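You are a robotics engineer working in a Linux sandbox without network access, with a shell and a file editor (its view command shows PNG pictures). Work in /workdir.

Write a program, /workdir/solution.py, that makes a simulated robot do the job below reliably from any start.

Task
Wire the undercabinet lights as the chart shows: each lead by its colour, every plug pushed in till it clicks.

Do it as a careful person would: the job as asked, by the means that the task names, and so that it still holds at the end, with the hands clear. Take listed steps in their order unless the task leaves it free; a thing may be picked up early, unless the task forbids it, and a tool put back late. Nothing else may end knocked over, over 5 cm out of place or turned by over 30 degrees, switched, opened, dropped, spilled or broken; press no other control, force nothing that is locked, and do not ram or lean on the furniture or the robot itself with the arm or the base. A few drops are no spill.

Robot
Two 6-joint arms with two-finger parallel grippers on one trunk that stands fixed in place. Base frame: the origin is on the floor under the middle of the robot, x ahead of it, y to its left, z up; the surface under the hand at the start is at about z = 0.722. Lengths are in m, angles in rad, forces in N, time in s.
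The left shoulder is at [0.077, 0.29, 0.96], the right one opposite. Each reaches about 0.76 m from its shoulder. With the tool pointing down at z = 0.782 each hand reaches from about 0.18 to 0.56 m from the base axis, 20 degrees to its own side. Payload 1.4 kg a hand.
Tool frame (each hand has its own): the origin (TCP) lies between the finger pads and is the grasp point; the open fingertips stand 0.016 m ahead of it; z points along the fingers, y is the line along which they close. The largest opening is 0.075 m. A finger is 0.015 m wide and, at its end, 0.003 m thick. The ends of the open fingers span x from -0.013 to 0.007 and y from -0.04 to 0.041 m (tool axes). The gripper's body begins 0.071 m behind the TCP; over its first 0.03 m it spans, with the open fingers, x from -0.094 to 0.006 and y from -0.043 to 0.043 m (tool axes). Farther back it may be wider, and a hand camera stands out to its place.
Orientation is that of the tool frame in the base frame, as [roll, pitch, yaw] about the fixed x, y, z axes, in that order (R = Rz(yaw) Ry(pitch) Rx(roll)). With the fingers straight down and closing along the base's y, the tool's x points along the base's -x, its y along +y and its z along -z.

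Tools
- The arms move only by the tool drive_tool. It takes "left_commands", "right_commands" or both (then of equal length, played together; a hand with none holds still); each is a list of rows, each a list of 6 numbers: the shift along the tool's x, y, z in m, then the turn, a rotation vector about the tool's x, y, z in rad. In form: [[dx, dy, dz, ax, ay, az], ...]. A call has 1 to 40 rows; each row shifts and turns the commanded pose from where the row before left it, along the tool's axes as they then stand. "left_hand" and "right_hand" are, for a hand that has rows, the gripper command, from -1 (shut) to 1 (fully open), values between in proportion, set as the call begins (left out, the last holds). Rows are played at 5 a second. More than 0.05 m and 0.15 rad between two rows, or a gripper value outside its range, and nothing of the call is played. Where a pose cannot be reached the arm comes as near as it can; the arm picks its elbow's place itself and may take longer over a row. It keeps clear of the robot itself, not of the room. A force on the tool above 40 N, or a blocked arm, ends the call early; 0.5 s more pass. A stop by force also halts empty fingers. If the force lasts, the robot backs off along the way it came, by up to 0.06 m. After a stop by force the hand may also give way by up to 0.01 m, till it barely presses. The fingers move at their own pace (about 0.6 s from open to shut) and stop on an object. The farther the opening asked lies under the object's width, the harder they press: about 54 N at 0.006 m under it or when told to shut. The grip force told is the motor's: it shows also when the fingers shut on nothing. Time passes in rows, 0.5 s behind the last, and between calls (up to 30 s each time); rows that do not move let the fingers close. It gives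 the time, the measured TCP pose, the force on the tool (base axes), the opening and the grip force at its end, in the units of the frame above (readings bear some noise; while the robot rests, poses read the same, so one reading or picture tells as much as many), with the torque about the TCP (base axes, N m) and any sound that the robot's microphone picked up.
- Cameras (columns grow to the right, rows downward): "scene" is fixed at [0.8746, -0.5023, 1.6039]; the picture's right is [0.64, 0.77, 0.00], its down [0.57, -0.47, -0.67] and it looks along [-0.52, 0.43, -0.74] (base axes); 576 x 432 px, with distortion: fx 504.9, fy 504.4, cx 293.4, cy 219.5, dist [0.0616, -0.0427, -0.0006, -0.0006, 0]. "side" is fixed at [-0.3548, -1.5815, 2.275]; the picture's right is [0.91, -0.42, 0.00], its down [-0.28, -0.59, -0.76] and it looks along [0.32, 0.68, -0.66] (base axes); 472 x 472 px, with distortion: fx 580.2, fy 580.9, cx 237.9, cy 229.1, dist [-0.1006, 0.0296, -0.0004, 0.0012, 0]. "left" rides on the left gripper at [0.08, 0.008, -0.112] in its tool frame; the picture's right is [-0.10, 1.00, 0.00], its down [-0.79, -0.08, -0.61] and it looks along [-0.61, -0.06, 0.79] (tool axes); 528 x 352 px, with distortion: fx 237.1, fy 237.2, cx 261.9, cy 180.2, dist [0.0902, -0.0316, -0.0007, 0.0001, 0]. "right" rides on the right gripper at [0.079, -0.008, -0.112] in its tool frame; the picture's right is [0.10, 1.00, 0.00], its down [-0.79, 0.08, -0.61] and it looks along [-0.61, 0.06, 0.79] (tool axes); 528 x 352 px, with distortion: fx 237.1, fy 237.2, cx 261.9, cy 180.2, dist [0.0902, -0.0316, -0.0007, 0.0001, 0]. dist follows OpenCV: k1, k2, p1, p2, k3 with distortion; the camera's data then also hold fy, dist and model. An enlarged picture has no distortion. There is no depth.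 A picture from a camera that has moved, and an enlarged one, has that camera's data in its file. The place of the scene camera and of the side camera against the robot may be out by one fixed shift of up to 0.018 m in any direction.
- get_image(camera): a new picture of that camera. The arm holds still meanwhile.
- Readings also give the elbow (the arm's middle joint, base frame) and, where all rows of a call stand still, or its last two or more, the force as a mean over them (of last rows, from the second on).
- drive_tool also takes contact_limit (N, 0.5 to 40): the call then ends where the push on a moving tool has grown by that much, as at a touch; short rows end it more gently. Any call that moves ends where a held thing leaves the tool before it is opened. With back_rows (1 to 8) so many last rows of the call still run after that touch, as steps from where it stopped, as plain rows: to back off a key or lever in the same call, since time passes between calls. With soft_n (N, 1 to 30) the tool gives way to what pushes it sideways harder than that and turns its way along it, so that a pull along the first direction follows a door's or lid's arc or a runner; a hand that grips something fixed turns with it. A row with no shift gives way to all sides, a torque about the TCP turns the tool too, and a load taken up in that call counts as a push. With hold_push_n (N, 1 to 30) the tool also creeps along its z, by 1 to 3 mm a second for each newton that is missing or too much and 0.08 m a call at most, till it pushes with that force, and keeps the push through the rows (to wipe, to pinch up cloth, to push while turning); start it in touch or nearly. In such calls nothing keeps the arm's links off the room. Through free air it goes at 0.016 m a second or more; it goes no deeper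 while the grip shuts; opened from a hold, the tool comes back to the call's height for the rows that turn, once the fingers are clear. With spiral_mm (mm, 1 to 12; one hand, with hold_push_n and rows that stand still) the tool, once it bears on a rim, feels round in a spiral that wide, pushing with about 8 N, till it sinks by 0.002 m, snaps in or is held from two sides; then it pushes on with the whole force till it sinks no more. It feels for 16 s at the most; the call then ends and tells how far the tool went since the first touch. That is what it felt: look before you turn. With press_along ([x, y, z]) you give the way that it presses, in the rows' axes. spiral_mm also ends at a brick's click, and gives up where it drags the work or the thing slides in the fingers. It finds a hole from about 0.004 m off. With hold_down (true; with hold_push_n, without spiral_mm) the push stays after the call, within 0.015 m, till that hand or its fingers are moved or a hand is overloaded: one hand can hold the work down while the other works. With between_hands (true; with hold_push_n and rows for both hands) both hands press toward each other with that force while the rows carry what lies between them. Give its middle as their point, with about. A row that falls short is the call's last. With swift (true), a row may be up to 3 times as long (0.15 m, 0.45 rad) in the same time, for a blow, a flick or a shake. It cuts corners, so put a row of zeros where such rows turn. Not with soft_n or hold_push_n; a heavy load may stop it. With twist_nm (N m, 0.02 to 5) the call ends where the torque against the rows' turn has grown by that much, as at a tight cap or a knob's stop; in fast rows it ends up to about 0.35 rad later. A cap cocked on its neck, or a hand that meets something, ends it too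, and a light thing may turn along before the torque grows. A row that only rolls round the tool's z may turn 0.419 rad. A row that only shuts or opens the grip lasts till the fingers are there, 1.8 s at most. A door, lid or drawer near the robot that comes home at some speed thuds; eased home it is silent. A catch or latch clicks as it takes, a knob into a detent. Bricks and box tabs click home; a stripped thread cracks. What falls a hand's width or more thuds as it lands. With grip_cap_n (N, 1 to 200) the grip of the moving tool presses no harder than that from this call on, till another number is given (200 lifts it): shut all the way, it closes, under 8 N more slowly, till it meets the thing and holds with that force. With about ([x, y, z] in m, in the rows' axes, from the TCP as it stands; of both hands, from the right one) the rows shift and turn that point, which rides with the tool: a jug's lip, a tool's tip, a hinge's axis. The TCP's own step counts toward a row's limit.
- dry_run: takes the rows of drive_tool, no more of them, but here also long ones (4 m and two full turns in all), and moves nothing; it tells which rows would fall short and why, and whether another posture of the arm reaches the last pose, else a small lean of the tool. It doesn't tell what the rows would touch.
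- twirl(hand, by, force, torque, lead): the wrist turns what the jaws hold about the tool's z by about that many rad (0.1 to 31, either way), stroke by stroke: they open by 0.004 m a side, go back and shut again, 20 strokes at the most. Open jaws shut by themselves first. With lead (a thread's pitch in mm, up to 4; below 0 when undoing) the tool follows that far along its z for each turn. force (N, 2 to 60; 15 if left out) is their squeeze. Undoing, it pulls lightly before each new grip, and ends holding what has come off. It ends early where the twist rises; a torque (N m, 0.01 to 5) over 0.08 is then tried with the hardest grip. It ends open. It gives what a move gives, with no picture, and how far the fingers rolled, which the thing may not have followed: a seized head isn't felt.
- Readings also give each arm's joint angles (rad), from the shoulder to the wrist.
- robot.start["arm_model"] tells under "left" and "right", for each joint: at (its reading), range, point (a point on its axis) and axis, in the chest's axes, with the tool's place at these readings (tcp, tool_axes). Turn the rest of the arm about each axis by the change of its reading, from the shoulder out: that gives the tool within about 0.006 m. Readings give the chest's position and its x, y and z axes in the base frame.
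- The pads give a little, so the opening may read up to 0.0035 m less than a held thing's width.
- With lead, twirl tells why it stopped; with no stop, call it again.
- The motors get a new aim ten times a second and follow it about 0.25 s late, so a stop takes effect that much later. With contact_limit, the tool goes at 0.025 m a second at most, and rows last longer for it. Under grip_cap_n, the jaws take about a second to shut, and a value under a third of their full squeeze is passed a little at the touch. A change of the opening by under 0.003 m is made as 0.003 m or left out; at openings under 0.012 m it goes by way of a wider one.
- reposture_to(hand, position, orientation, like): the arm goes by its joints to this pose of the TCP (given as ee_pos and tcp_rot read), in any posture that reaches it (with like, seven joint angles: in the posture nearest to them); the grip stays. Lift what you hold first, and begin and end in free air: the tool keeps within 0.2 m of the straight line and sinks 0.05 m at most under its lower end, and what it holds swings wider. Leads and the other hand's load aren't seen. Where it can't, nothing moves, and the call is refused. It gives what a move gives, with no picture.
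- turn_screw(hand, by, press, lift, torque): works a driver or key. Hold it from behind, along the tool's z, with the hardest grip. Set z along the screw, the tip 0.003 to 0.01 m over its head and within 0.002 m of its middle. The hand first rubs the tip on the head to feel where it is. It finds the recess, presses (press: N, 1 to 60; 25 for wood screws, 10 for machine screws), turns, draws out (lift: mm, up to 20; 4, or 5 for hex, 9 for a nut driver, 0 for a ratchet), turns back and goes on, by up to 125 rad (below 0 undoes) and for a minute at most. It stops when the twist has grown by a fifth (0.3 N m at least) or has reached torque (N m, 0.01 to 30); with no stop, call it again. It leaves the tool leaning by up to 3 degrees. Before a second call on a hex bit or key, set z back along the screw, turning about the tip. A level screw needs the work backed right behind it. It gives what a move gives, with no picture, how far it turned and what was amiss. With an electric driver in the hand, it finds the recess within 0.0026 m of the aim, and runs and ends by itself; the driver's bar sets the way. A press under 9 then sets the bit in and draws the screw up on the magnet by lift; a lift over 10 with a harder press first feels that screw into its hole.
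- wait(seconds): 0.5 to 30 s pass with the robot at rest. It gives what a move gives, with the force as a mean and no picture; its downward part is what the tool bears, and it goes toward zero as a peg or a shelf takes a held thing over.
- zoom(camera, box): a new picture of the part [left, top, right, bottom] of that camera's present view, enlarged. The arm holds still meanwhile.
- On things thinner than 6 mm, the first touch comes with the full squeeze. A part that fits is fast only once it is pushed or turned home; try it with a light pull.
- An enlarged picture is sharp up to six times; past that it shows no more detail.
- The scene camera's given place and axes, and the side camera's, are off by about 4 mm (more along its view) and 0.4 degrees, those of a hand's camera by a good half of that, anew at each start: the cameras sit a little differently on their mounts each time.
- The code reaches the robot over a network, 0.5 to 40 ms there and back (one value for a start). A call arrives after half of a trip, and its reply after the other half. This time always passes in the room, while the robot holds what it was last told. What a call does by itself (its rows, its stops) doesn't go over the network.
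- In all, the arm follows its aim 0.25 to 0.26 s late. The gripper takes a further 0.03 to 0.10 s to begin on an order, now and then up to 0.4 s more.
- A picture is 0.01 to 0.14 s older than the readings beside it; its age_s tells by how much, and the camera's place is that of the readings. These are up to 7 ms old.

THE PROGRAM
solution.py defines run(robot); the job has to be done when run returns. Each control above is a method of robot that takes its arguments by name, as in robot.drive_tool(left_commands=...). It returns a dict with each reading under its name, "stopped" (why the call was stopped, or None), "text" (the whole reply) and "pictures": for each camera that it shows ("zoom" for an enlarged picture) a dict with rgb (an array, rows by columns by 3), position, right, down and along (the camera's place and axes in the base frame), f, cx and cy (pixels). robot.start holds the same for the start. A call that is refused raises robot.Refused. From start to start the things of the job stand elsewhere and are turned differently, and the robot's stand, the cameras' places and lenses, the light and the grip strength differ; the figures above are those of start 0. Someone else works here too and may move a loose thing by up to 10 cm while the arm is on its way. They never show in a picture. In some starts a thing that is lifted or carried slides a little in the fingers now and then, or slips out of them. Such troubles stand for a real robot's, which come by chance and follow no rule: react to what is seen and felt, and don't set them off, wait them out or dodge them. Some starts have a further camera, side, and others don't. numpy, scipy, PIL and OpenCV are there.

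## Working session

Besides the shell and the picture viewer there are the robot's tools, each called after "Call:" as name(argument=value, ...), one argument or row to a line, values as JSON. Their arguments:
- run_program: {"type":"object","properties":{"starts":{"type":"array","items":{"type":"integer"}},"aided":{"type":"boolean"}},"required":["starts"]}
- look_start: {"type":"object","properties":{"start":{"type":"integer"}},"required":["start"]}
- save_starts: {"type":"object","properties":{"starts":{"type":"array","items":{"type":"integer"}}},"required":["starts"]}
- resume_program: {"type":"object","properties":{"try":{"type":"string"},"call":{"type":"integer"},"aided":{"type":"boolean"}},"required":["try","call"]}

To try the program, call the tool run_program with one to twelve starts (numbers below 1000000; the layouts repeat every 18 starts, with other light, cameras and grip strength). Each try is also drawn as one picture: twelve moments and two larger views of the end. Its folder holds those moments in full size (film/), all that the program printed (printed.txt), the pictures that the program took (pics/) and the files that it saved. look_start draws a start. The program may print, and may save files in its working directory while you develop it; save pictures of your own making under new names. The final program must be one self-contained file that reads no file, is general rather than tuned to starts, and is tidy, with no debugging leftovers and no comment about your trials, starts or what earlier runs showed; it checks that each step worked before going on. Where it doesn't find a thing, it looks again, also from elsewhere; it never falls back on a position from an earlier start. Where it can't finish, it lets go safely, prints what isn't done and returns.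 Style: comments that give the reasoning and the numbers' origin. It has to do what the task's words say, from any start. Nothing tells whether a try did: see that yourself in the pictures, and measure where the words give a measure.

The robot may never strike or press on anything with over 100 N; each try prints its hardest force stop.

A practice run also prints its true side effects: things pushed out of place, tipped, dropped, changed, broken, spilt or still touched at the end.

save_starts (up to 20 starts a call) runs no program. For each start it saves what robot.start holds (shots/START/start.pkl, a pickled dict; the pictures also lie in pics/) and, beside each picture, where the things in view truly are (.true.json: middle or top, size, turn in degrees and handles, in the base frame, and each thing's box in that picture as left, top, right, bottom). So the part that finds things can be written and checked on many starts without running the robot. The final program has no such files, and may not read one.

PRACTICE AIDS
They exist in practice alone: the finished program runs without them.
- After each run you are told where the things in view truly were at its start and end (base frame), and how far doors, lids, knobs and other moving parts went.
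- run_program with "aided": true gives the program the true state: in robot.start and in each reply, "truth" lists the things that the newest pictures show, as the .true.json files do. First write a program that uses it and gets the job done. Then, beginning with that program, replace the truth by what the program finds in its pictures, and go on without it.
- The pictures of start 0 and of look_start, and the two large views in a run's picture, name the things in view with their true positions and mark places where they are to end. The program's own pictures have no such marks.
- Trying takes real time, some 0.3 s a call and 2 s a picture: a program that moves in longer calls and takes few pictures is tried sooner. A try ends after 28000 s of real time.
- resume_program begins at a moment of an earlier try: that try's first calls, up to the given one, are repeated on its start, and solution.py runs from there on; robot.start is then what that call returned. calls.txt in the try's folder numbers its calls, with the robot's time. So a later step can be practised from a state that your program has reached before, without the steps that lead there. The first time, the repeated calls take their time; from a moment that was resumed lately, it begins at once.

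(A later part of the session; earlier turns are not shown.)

View /workdir/tmp/last_zooms.png

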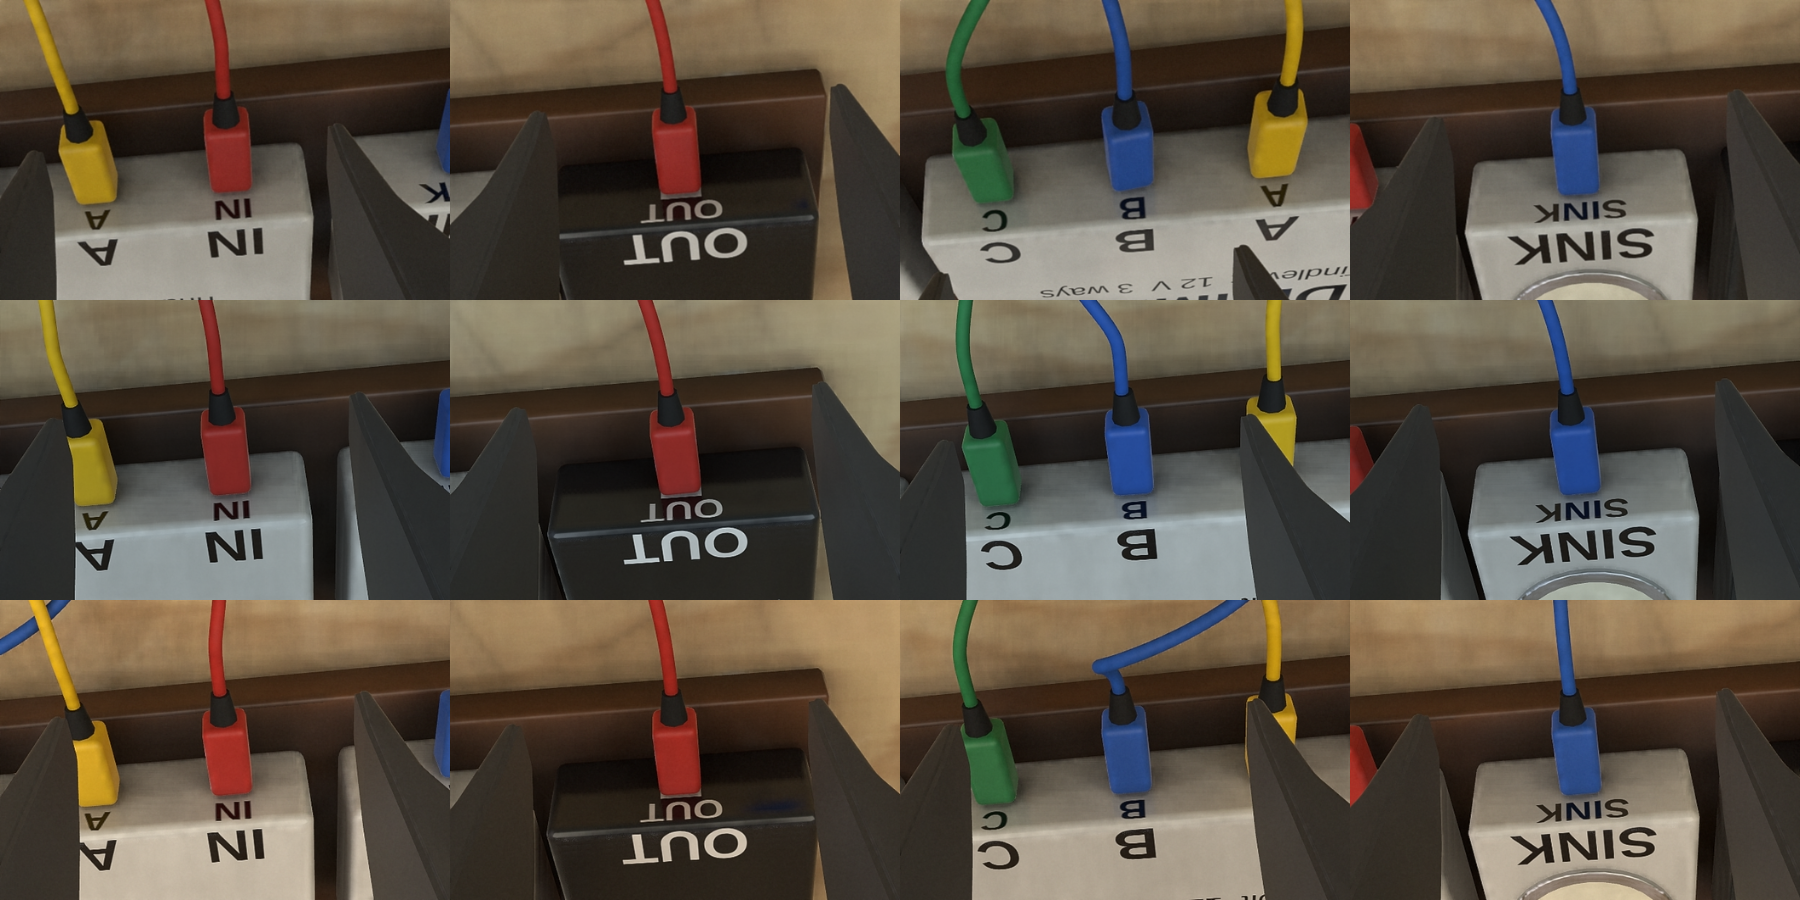

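Call:
run_program(
  starts=[132,133,134,135,136,137,5001,5002,20003,31004,77005,400006],
)

```text
start 132: the program ran to its end; ended at 640 s after 508 calls; force stops 0; side effects: none; picture: runs/044_start132/film.png
truly, at the start (base frame, m): red lead middle [0.643, 0.51, 0.725]; red plug middle [0.521, 0.56, 0.729], turned -103.0 degrees; red plug middle [0.512, 0.52, 0.729], turned -103.0 degrees; blue lead middle [0.5, 0.391, 0.726]; blue plug middle [0.451, 0.35, 0.729], turned -120.0 degrees; blue plug middle [0.43, 0.313, 0.729], turned -120.0 degrees; green lead middle [0.55, -0.205, 0.725]; green plug middle [0.419, -0.185, 0.729], turned -89.0 degrees; green plug middle [0.42, -0.227, 0.729], turned -89.0 degrees; yellow lead middle [0.532, -0.369, 0.725]; yellow plug middle [0.405, -0.337, 0.729], turned -95.0 degrees; yellow plug middle [0.401, -0.379, 0.729], turned -95.0 degrees
truly, at the end (base frame, m): red lead middle [0.394, 0.253, 0.736]; red plug middle [0.516, 0.172, 0.758], turned 90.0 degrees; red plug middle [0.516, 0.343, 0.758], turned 90.0 degrees; blue lead middle [0.416, 0.117, 0.737]; blue plug middle [0.516, 0.08, 0.758], turned 90.0 degrees; blue plug middle [0.516, 0.248, 0.758], turned 91.0 degrees; green lead middle [0.395, 0.025, 0.739]; green plug middle [0.516, -0.042, 0.758], turned 90.0 degrees; green plug middle [0.516, 0.034, 0.758], turned 115.0 degrees; yellow lead middle [0.406, 0.005, 0.74]; yellow plug middle [0.516, -0.13, 0.758], turned 90.0 degrees; yellow plug middle [0.516, 0.126, 0.758], turned -90.0 degrees
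All eight plugs are in.

start 133: the program ran to its end; ended at 664 s after 518 calls; force stops 0; side effects: none; picture: runs/044_start133/film.png
truly, at the start (base frame, m): red lead middle [0.552, 0.377, 0.725]; red plug middle [0.42, 0.379, 0.729], turned -82.0 degrees; red plug middle [0.426, 0.338, 0.729], turned -82.0 degrees; blue lead middle [0.447, 0.3, 0.725]; blue plug middle [0.316, 0.299, 0.729], turned -80.0 degrees; blue plug middle [0.323, 0.258, 0.729], turned -80.0 degrees; green lead middle [0.432, -0.373, 0.725]; green plug middle [0.32, -0.299, 0.729], turned -90.0 degrees; green plug middle [0.32, -0.341, 0.729], turned -90.0 degrees; yellow lead middle [0.396, -0.511, 0.725]; yellow plug middle [0.271, -0.471, 0.729], turned -98.0 degrees; yellow plug middle [0.265, -0.513, 0.729], turned -98.0 degrees
truly, at the end (base frame, m): red lead middle [0.345, 0.045, 0.741]; red plug middle [0.466, -0.028, 0.758], turned 71.0 degrees; red plug middle [0.466, 0.143, 0.758], turned 90.0 degrees; blue lead middle [0.346, -0.048, 0.737]; blue plug middle [0.466, -0.12, 0.758], turned 18.0 degrees; blue plug middle [0.466, 0.048, 0.758], turned 90.0 degrees; green lead middle [0.349, -0.17, 0.736]; green plug middle [0.466, -0.242, 0.758], turned 90.0 degrees; green plug middle [0.465, -0.166, 0.758], turned 80.0 degrees; yellow lead middle [0.357, -0.195, 0.738]; yellow plug middle [0.465, -0.33, 0.758], turned 90.0 degrees; yellow plug middle [0.466, -0.074, 0.758], turned 90.0 degrees
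All eight plugs are in.

start 134: the program ran to its end; ended at 661 s after 520 calls; force stops 0; side effects: none; picture: runs/044_start134/film.png
truly, at the start (base frame, m): red lead middle [0.552, 0.393, 0.725]; red plug middle [0.429, 0.44, 0.729], turned -101.0 degrees; red plug middle [0.42, 0.399, 0.729], turned -101.0 degrees; blue lead middle [0.375, 0.341, 0.725]; blue plug middle [0.263, 0.402, 0.729], turned -118.0 degrees; blue plug middle [0.244, 0.365, 0.729], turned -118.0 degrees; green lead middle [0.451, -0.313, 0.726]; green plug middle [0.319, -0.297, 0.729], turned -81.0 degrees; green plug middle [0.325, -0.338, 0.729], turned -81.0 degrees; yellow lead middle [0.36, -0.374, 0.725]; yellow plug middle [0.233, -0.409, 0.729], turned -65.0 degrees; yellow plug middle [0.25, -0.447, 0.729], turned -65.0 degrees
truly, at the end (base frame, m): red lead middle [0.295, 0.145, 0.737]; red plug middle [0.416, 0.072, 0.758], turned 90.0 degrees; red plug middle [0.416, 0.243, 0.758], turned 90.0 degrees; blue lead middle [0.297, 0.048, 0.734]; blue plug middle [0.416, -0.02, 0.758], turned 90.0 degrees; blue plug middle [0.416, 0.148, 0.758], turned 90.0 degrees; green lead middle [0.294, -0.081, 0.735]; green plug middle [0.416, -0.142, 0.758], turned 90.0 degrees; green plug middle [0.416, -0.066, 0.758], turned 90.0 degrees; yellow lead middle [0.306, -0.102, 0.739]; yellow plug middle [0.416, -0.23, 0.758], turned 90.0 degrees; yellow plug middle [0.416, 0.026, 0.758], turned 90.0 degrees
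All eight plugs are in.

start 135: the program ran to its end; ended at 659 s after 522 calls; force stops 0; side effects: none; picture: runs/044_start135/film.png
truly, at the start (base frame, m): red lead middle [0.402, 0.548, 0.725]; red plug middle [0.277, 0.505, 0.729], turned -62.0 degrees; red plug middle [0.297, 0.468, 0.729], turned -62.0 degrees; blue lead middle [0.447, 0.39, 0.725]; blue plug middle [0.319, 0.422, 0.729], turned -95.0 degrees; blue plug middle [0.316, 0.38, 0.729], turned -95.0 degrees; green lead middle [0.486, -0.312, 0.725]; green plug middle [0.38, -0.235, 0.729], turned -117.0 degrees; green plug middle [0.36, -0.272, 0.729], turned -117.0 degrees; yellow lead middle [0.395, -0.442, 0.725]; yellow plug middle [0.3, -0.35, 0.729], turned -125.0 degrees; yellow plug middle [0.276, -0.385, 0.729], turned -125.0 degrees
truly, at the end (base frame, m): red lead middle [0.345, 0.196, 0.738]; red plug middle [0.466, 0.122, 0.758], turned 90.0 degrees; red plug middle [0.466, 0.293, 0.759], turned 90.0 degrees; blue lead middle [0.348, 0.097, 0.736]; blue plug middle [0.466, 0.03, 0.758], turned 87.0 degrees; blue plug middle [0.466, 0.198, 0.758], turned 90.0 degrees; green lead middle [0.342, -0.034, 0.735]; green plug middle [0.466, -0.092, 0.758], turned 90.0 degrees; green plug middle [0.466, -0.016, 0.758], turned 90.0 degrees; yellow lead middle [0.355, -0.049, 0.74]; yellow plug middle [0.465, -0.18, 0.758], turned 89.0 degrees; yellow plug middle [0.466, 0.076, 0.758], turned 90.0 degrees
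All eight plugs are in.

start 136: the program ran to its end; ended at 721 s after 578 calls; force stops 0; side effects: none; picture: runs/044_start136/film.png
truly, at the start (base frame, m): red lead middle [0.414, 0.519, 0.725]; red plug middle [0.292, 0.569, 0.729], turned -103.0 degrees; red plug middle [0.282, 0.529, 0.729], turned -103.0 degrees; blue lead middle [0.489, 0.421, 0.725]; blue plug middle [0.373, 0.458, 0.729], turned -117.0 degrees; blue plug middle [0.355, 0.421, 0.729], turned -117.0 degrees; green lead middle [0.483, -0.222, 0.725]; green plug middle [0.362, -0.164, 0.729], turned -99.0 degrees; green plug middle [0.356, -0.205, 0.729], turned -99.0 degrees; yellow lead middle [0.486, -0.297, 0.725]; yellow plug middle [0.356, -0.273, 0.729], turned -91.0 degrees; yellow plug middle [0.355, -0.315, 0.729], turned -91.0 degrees
truly, at the end (base frame, m): red lead middle [0.295, 0.246, 0.737]; red plug middle [0.416, 0.172, 0.758], turned 90.0 degrees; red plug middle [0.416, 0.343, 0.758], turned 90.0 degrees; blue lead middle [0.299, 0.142, 0.734]; blue plug middle [0.416, 0.08, 0.758], turned 90.0 degrees; blue plug middle [0.416, 0.248, 0.758], turned 90.0 degrees; green lead middle [0.295, 0.024, 0.735]; green plug middle [0.416, -0.042, 0.758], turned 90.0 degrees; green plug middle [0.416, 0.034, 0.758], turned 90.0 degrees; yellow lead middle [0.305, 0.001, 0.737]; yellow plug middle [0.415, -0.13, 0.757], turned 90.0 degrees; yellow plug middle [0.416, 0.126, 0.758], turned 90.0 degrees
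All eight plugs are in.

start 137: the program ran to its end; ended at 705 s after 552 calls; force stops 0; side effects: none; picture: runs/044_start137/film.png
truly, at the start (base frame, m): red lead middle [0.554, 0.586, 0.725]; red plug middle [0.423, 0.594, 0.729], turned -84.0 degrees; red plug middle [0.427, 0.552, 0.729], turned -84.0 degrees; blue lead middle [0.392, 0.459, 0.725]; blue plug middle [0.261, 0.446, 0.729], turned -75.0 degrees; blue plug middle [0.272, 0.406, 0.729], turned -75.0 degrees; green lead middle [0.381, -0.18, 0.725]; green plug middle [0.252, -0.148, 0.729], turned -69.0 degrees; green plug middle [0.267, -0.187, 0.729], turned -69.0 degrees; yellow lead middle [0.509, -0.332, 0.725]; yellow plug middle [0.378, -0.347, 0.729], turned -74.0 degrees; yellow plug middle [0.389, -0.387, 0.729], turned -74.0 degrees
truly, at the end (base frame, m): red lead middle [0.295, 0.246, 0.737]; red plug middle [0.416, 0.172, 0.758], turned 90.0 degrees; red plug middle [0.416, 0.343, 0.758], turned 90.0 degrees; blue lead middle [0.295, 0.159, 0.734]; blue plug middle [0.416, 0.08, 0.758], turned 90.0 degrees; blue plug middle [0.416, 0.248, 0.758], turned 91.0 degrees; green lead middle [0.303, 0.04, 0.735]; green plug middle [0.416, -0.042, 0.758], turned 90.0 degrees; green plug middle [0.415, 0.034, 0.758], turned 90.0 degrees; yellow lead middle [0.307, 0.004, 0.737]; yellow plug middle [0.416, -0.13, 0.758], turned 90.0 degrees; yellow plug middle [0.416, 0.126, 0.758], turned 91.0 degrees
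All eight plugs are in.

start 5001: the program ran to its end; ended at 672 s after 541 calls; force stops 0; side effects: none; picture: runs/044_start5001/film.png
truly, at the start (base frame, m): red lead middle [0.534, 0.393, 0.725]; red plug middle [0.405, 0.419, 0.729], turned -92.0 degrees; red plug middle [0.404, 0.377, 0.729], turned -92.0 degrees; blue lead middle [0.427, 0.263, 0.725]; blue plug middle [0.321, 0.238, 0.729], turned -100.0 degrees; blue plug middle [0.314, 0.197, 0.729], turned -100.0 degrees; green lead middle [0.47, -0.363, 0.725]; green plug middle [0.351, -0.305, 0.729], turned -74.0 degrees; green plug middle [0.363, -0.345, 0.729], turned -74.0 degrees; yellow lead middle [0.378, -0.381, 0.725]; yellow plug middle [0.246, -0.361, 0.729], turned -64.0 degrees; yellow plug middle [0.265, -0.398, 0.729], turned -64.0 degrees
truly, at the end (base frame, m): red lead middle [0.294, 0.103, 0.736]; red plug middle [0.416, 0.022, 0.758], turned 90.0 degrees; red plug middle [0.416, 0.193, 0.758], turned 90.0 degrees; blue lead middle [0.309, -0.02, 0.734]; blue plug middle [0.416, -0.07, 0.758], turned 90.0 degrees; blue plug middle [0.416, 0.098, 0.758], turned 90.0 degrees; green lead middle [0.316, -0.094, 0.737]; green plug middle [0.416, -0.192, 0.758], turned 90.0 degrees; green plug middle [0.416, -0.116, 0.758], turned 90.0 degrees; yellow lead middle [0.309, -0.137, 0.739]; yellow plug middle [0.416, -0.28, 0.758], turned 90.0 degrees; yellow plug middle [0.416, -0.024, 0.758], turned 91.0 degrees
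All eight plugs are in.

start 5002: the program ran to its end; ended at 663 s after 527 calls; force stops 0; side effects: none; picture: runs/044_start5002/film.png
truly, at the start (base frame, m): red lead middle [0.448, 0.402, 0.725]; red plug middle [0.316, 0.408, 0.729], turned -83.0 degrees; red plug middle [0.321, 0.366, 0.729], turned -83.0 degrees; blue lead middle [0.482, 0.196, 0.751]; blue plug middle [0.39, 0.265, 0.729], turned -110.0 degrees; blue plug middle [0.375, 0.225, 0.729], turned -110.0 degrees; green lead middle [0.458, -0.367, 0.725]; green plug middle [0.352, -0.287, 0.729], turned -101.0 degrees; green plug middle [0.344, -0.328, 0.729], turned -101.0 degrees; yellow lead middle [0.542, -0.479, 0.725]; yellow plug middle [0.414, -0.507, 0.729], turned -69.0 degrees; yellow plug middle [0.429, -0.546, 0.729], turned -69.0 degrees
truly, at the end (base frame, m): red lead middle [0.295, 0.096, 0.737]; red plug middle [0.416, 0.022, 0.758], turned 90.0 degrees; red plug middle [0.416, 0.193, 0.758], turned 90.0 degrees; blue lead middle [0.305, 0.022, 0.734]; blue plug middle [0.416, -0.07, 0.758], turned 89.0 degrees; blue plug middle [0.416, 0.098, 0.758], turned 90.0 degrees; green lead middle [0.306, -0.106, 0.735]; green plug middle [0.416, -0.192, 0.758], turned 90.0 degrees; green plug middle [0.416, -0.116, 0.758], turned 90.0 degrees; yellow lead middle [0.306, -0.153, 0.738]; yellow plug middle [0.416, -0.28, 0.758], turned 90.0 degrees; yellow plug middle [0.416, -0.024, 0.758], turned 90.0 degrees
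All eight plugs are in.

start 20003: the program ran to its end; ended at 696 s after 548 calls; force stops 0; side effects: none; picture: runs/044_start20003/film.png
truly, at the start (base frame, m): red lead middle [0.56, 0.331, 0.725]; red plug middle [0.439, 0.382, 0.729], turned -104.0 degrees; red plug middle [0.429, 0.342, 0.729], turned -104.0 degrees; blue lead middle [0.392, 0.195, 0.725]; blue plug middle [0.267, 0.153, 0.729], turned -62.0 degrees; blue plug middle [0.287, 0.116, 0.729], turned -62.0 degrees; green lead middle [0.394, -0.466, 0.725]; green plug middle [0.296, -0.378, 0.729], turned -123.0 degrees; green plug middle [0.273, -0.413, 0.729], turned -123.0 degrees; yellow lead middle [0.398, -0.437, 0.727]; yellow plug middle [0.28, -0.488, 0.729], turned -57.0 degrees; yellow plug middle [0.303, -0.523, 0.729], turned -57.0 degrees
truly, at the end (base frame, m): red lead middle [0.347, 0.04, 0.739]; red plug middle [0.466, -0.028, 0.758], turned 79.0 degrees; red plug middle [0.466, 0.143, 0.758], turned 91.0 degrees; blue lead middle [0.344, -0.044, 0.736]; blue plug middle [0.466, -0.12, 0.758], turned 90.0 degrees; blue plug middle [0.466, 0.048, 0.758], turned 91.0 degrees; green lead middle [0.346, -0.175, 0.737]; green plug middle [0.466, -0.242, 0.758], turned 90.0 degrees; green plug middle [0.466, -0.166, 0.758], turned 101.0 degrees; yellow lead middle [0.354, -0.202, 0.74]; yellow plug middle [0.466, -0.33, 0.758], turned 90.0 degrees; yellow plug middle [0.466, -0.074, 0.758], turned 90.0 degrees
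All eight plugs are in.

start 31004: the program ran to its end; ended at 656 s after 526 calls; force stops 0; side effects: none; picture: runs/044_start31004/film.png
truly, at the start (base frame, m): red lead middle [0.552, 0.393, 0.725]; red plug middle [0.429, 0.44, 0.729], turned -101.0 degrees; red plug middle [0.42, 0.399, 0.729], turned -101.0 degrees; blue lead middle [0.375, 0.341, 0.725]; blue plug middle [0.263, 0.402, 0.729], turned -118.0 degrees; blue plug middle [0.244, 0.365, 0.729], turned -118.0 degrees; green lead middle [0.451, -0.313, 0.726]; green plug middle [0.319, -0.297, 0.729], turned -81.0 degrees; green plug middle [0.325, -0.338, 0.729], turned -81.0 degrees; yellow lead middle [0.36, -0.374, 0.725]; yellow plug middle [0.233, -0.409, 0.729], turned -65.0 degrees; yellow plug middle [0.25, -0.447, 0.729], turned -65.0 degrees
truly, at the end (base frame, m): red lead middle [0.295, 0.145, 0.738]; red plug middle [0.416, 0.072, 0.758], turned 90.0 degrees; red plug middle [0.416, 0.243, 0.759], turned 90.0 degrees; blue lead middle [0.297, 0.048, 0.734]; blue plug middle [0.416, -0.02, 0.758], turned 90.0 degrees; blue plug middle [0.416, 0.148, 0.758], turned 91.0 degrees; green lead middle [0.294, -0.081, 0.735]; green plug middle [0.416, -0.142, 0.758], turned 90.0 degrees; green plug middle [0.416, -0.066, 0.758], turned 90.0 degrees; yellow lead middle [0.306, -0.102, 0.739]; yellow plug middle [0.415, -0.23, 0.759], turned 90.0 degrees; yellow plug middle [0.416, 0.026, 0.758], turned 90.0 degrees
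All eight plugs are in.

start 77005: the program ran to its end; ended at 727 s after 569 calls; force stops 0; side effects: none; picture: runs/044_start77005/film.png
truly, at the start (base frame, m): red lead middle [0.597, 0.628, 0.725]; red plug middle [0.477, 0.573, 0.729], turned -56.0 degrees; red plug middle [0.5, 0.539, 0.729], turned -56.0 degrees; blue lead middle [0.573, 0.456, 0.725]; blue plug middle [0.442, 0.472, 0.729], turned -88.0 degrees; blue plug middle [0.444, 0.43, 0.729], turned -88.0 degrees; green lead middle [0.436, -0.192, 0.725]; green plug middle [0.333, -0.11, 0.729], turned -119.0 degrees; green plug middle [0.312, -0.146, 0.729], turned -119.0 degrees; yellow lead middle [0.465, -0.339, 0.725]; yellow plug middle [0.341, -0.296, 0.729], turned -100.0 degrees; yellow plug middle [0.334, -0.338, 0.729], turned -100.0 degrees
truly, at the end (base frame, m): red lead middle [0.344, 0.248, 0.738]; red plug middle [0.466, 0.172, 0.758], turned 90.0 degrees; red plug middle [0.466, 0.343, 0.758], turned 90.0 degrees; blue lead middle [0.347, 0.148, 0.736]; blue plug middle [0.466, 0.08, 0.758], turned -24.0 degrees; blue plug middle [0.466, 0.248, 0.758], turned 90.0 degrees; green lead middle [0.341, 0.013, 0.735]; green plug middle [0.466, -0.042, 0.758], turned 90.0 degrees; green plug middle [0.466, 0.034, 0.758], turned 90.0 degrees; yellow lead middle [0.355, 0.002, 0.739]; yellow plug middle [0.466, -0.13, 0.758], turned 90.0 degrees; yellow plug middle [0.466, 0.126, 0.758], turned 178.0 degrees
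All eight plugs are in.

start 400006: the program ran to its end; ended at 662 s after 517 calls; force stops 0; side effects: none; picture: runs/044_start400006/film.png
truly, at the start (base frame, m): red lead middle [0.414, 0.519, 0.725]; red plug middle [0.292, 0.569, 0.729], turned -103.0 degrees; red plug middle [0.283, 0.528, 0.729], turned -103.0 degrees; blue lead middle [0.489, 0.421, 0.725]; blue plug middle [0.374, 0.458, 0.729], turned -117.0 degrees; blue plug middle [0.355, 0.421, 0.729], turned -117.0 degrees; green lead middle [0.483, -0.222, 0.725]; green plug middle [0.362, -0.164, 0.729], turned -99.0 degrees; green plug middle [0.356, -0.205, 0.729], turned -99.0 degrees; yellow lead middle [0.486, -0.297, 0.725]; yellow plug middle [0.356, -0.273, 0.729], turned -91.0 degrees; yellow plug middle [0.355, -0.315, 0.729], turned -91.0 degrees
truly, at the end (base frame, m): red lead middle [0.296, 0.242, 0.739]; red plug middle [0.416, 0.172, 0.758], turned 86.0 degrees; red plug middle [0.416, 0.343, 0.758], turned 90.0 degrees; blue lead middle [0.298, 0.143, 0.735]; blue plug middle [0.416, 0.08, 0.758], turned 90.0 degrees; blue plug middle [0.416, 0.248, 0.758], turned 91.0 degrees; green lead middle [0.295, 0.025, 0.735]; green plug middle [0.416, -0.042, 0.758], turned 90.0 degrees; green plug middle [0.416, 0.034, 0.758], turned 90.0 degrees; yellow lead middle [0.305, 0.001, 0.739]; yellow plug middle [0.416, -0.13, 0.758], turned 90.0 degrees; yellow plug middle [0.416, 0.126, 0.758], turned 90.0 degrees
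All eight plugs are in.
```

```bash
cd /workdir && python3 - <<'E'
import glob, cv2, numpy as np
rows=[]
for s in (132,133,77005):
    z=sorted(glob.glob(f'runs/044_start{s}/pics/*_zoom.png'))[-8:]
    z=[z[i] for i in (0,1,2,3,5,7)]
    ims=[cv2.resize(cv2.imread(p),(330,220)) for p in z]
    rows.append(np.hstack(ims))
ends=[]
for s in (132,133,77005):
    p=sorted(glob.glob(f'runs/044_start{s}/film/*.png'))[-1]
    ends.append(cv2.resize(cv2.imread(p),(660,495),interpolation=cv2.INTER_CUBIC))
rows.append(np.hstack(ends))
cv2.imwrite('tmp/last_zooms2.png',np.vstack(rows))
E
for d in runs/043_* runs/044_*; do echo "$d $(cmp $d/solution.py solution.py && echo same) | $(tr '\n' '|' < $d/printed.txt)"; done; grep -n "open(\|truth\|imwrite\|#D" solution.py
```

```text
runs/043_start120 same | All eight plugs are in.|
runs/043_start121 same | All eight plugs are in.|
runs/043_start122 same | All eight plugs are in.|
runs/043_start123 same | All eight plugs are in.|
runs/043_start124 same | All eight plugs are in.|
runs/043_start125 same | Trying anew: the left hand doesn't get to where it is sent|All eight plugs are in.|
runs/043_start126 same | All eight plugs are in.|
runs/043_start127 same | All eight plugs are in.|
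runs/043_start128 same | All eight plugs are in.|
runs/043_start129 same | All eight plugs are in.|
runs/043_start130 same | All eight plugs are in.|
runs/043_start131 same | All eight plugs are in.|
runs/044_start132 same | All eight plugs are in.|
runs/044_start133 same | All eight plugs are in.|
runs/044_start134 same | All eight plugs are in.|
runs/044_start135 same | All eight plugs are in.|
runs/044_start136 same | All eight plugs are in.|
runs/044_start137 same | All eight plugs are in.|
runs/044_start20003 same | All eight plugs are in.|
runs/044_start31004 same | All eight plugs are in.|
runs/044_start400006 same | All eight plugs are in.|
runs/044_start5001 same | All eight plugs are in.|
runs/044_start5002 same | All eight plugs are in.|
runs/044_start77005 same | All eight plugs are in.|
```

View /workdir/tmp/last_zooms2.png

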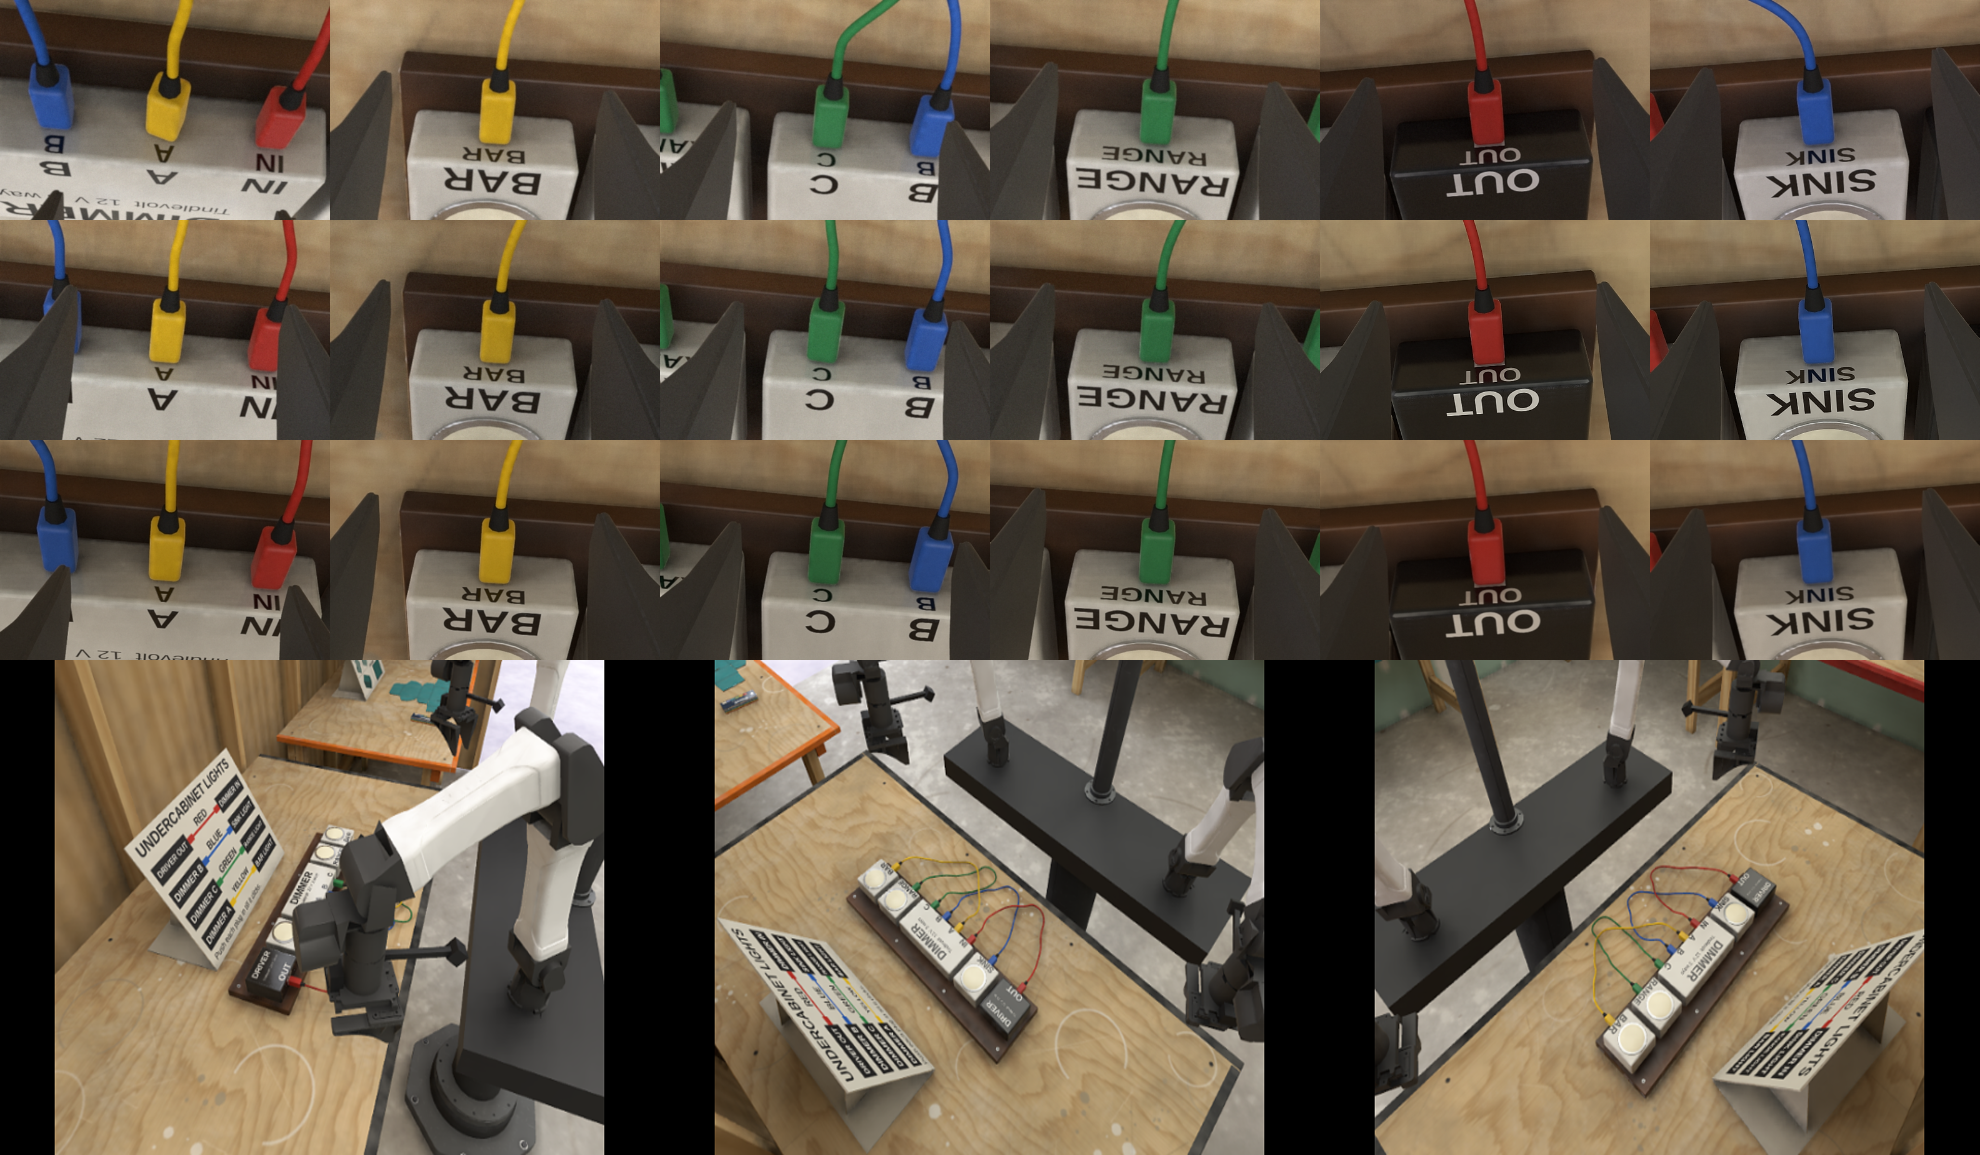

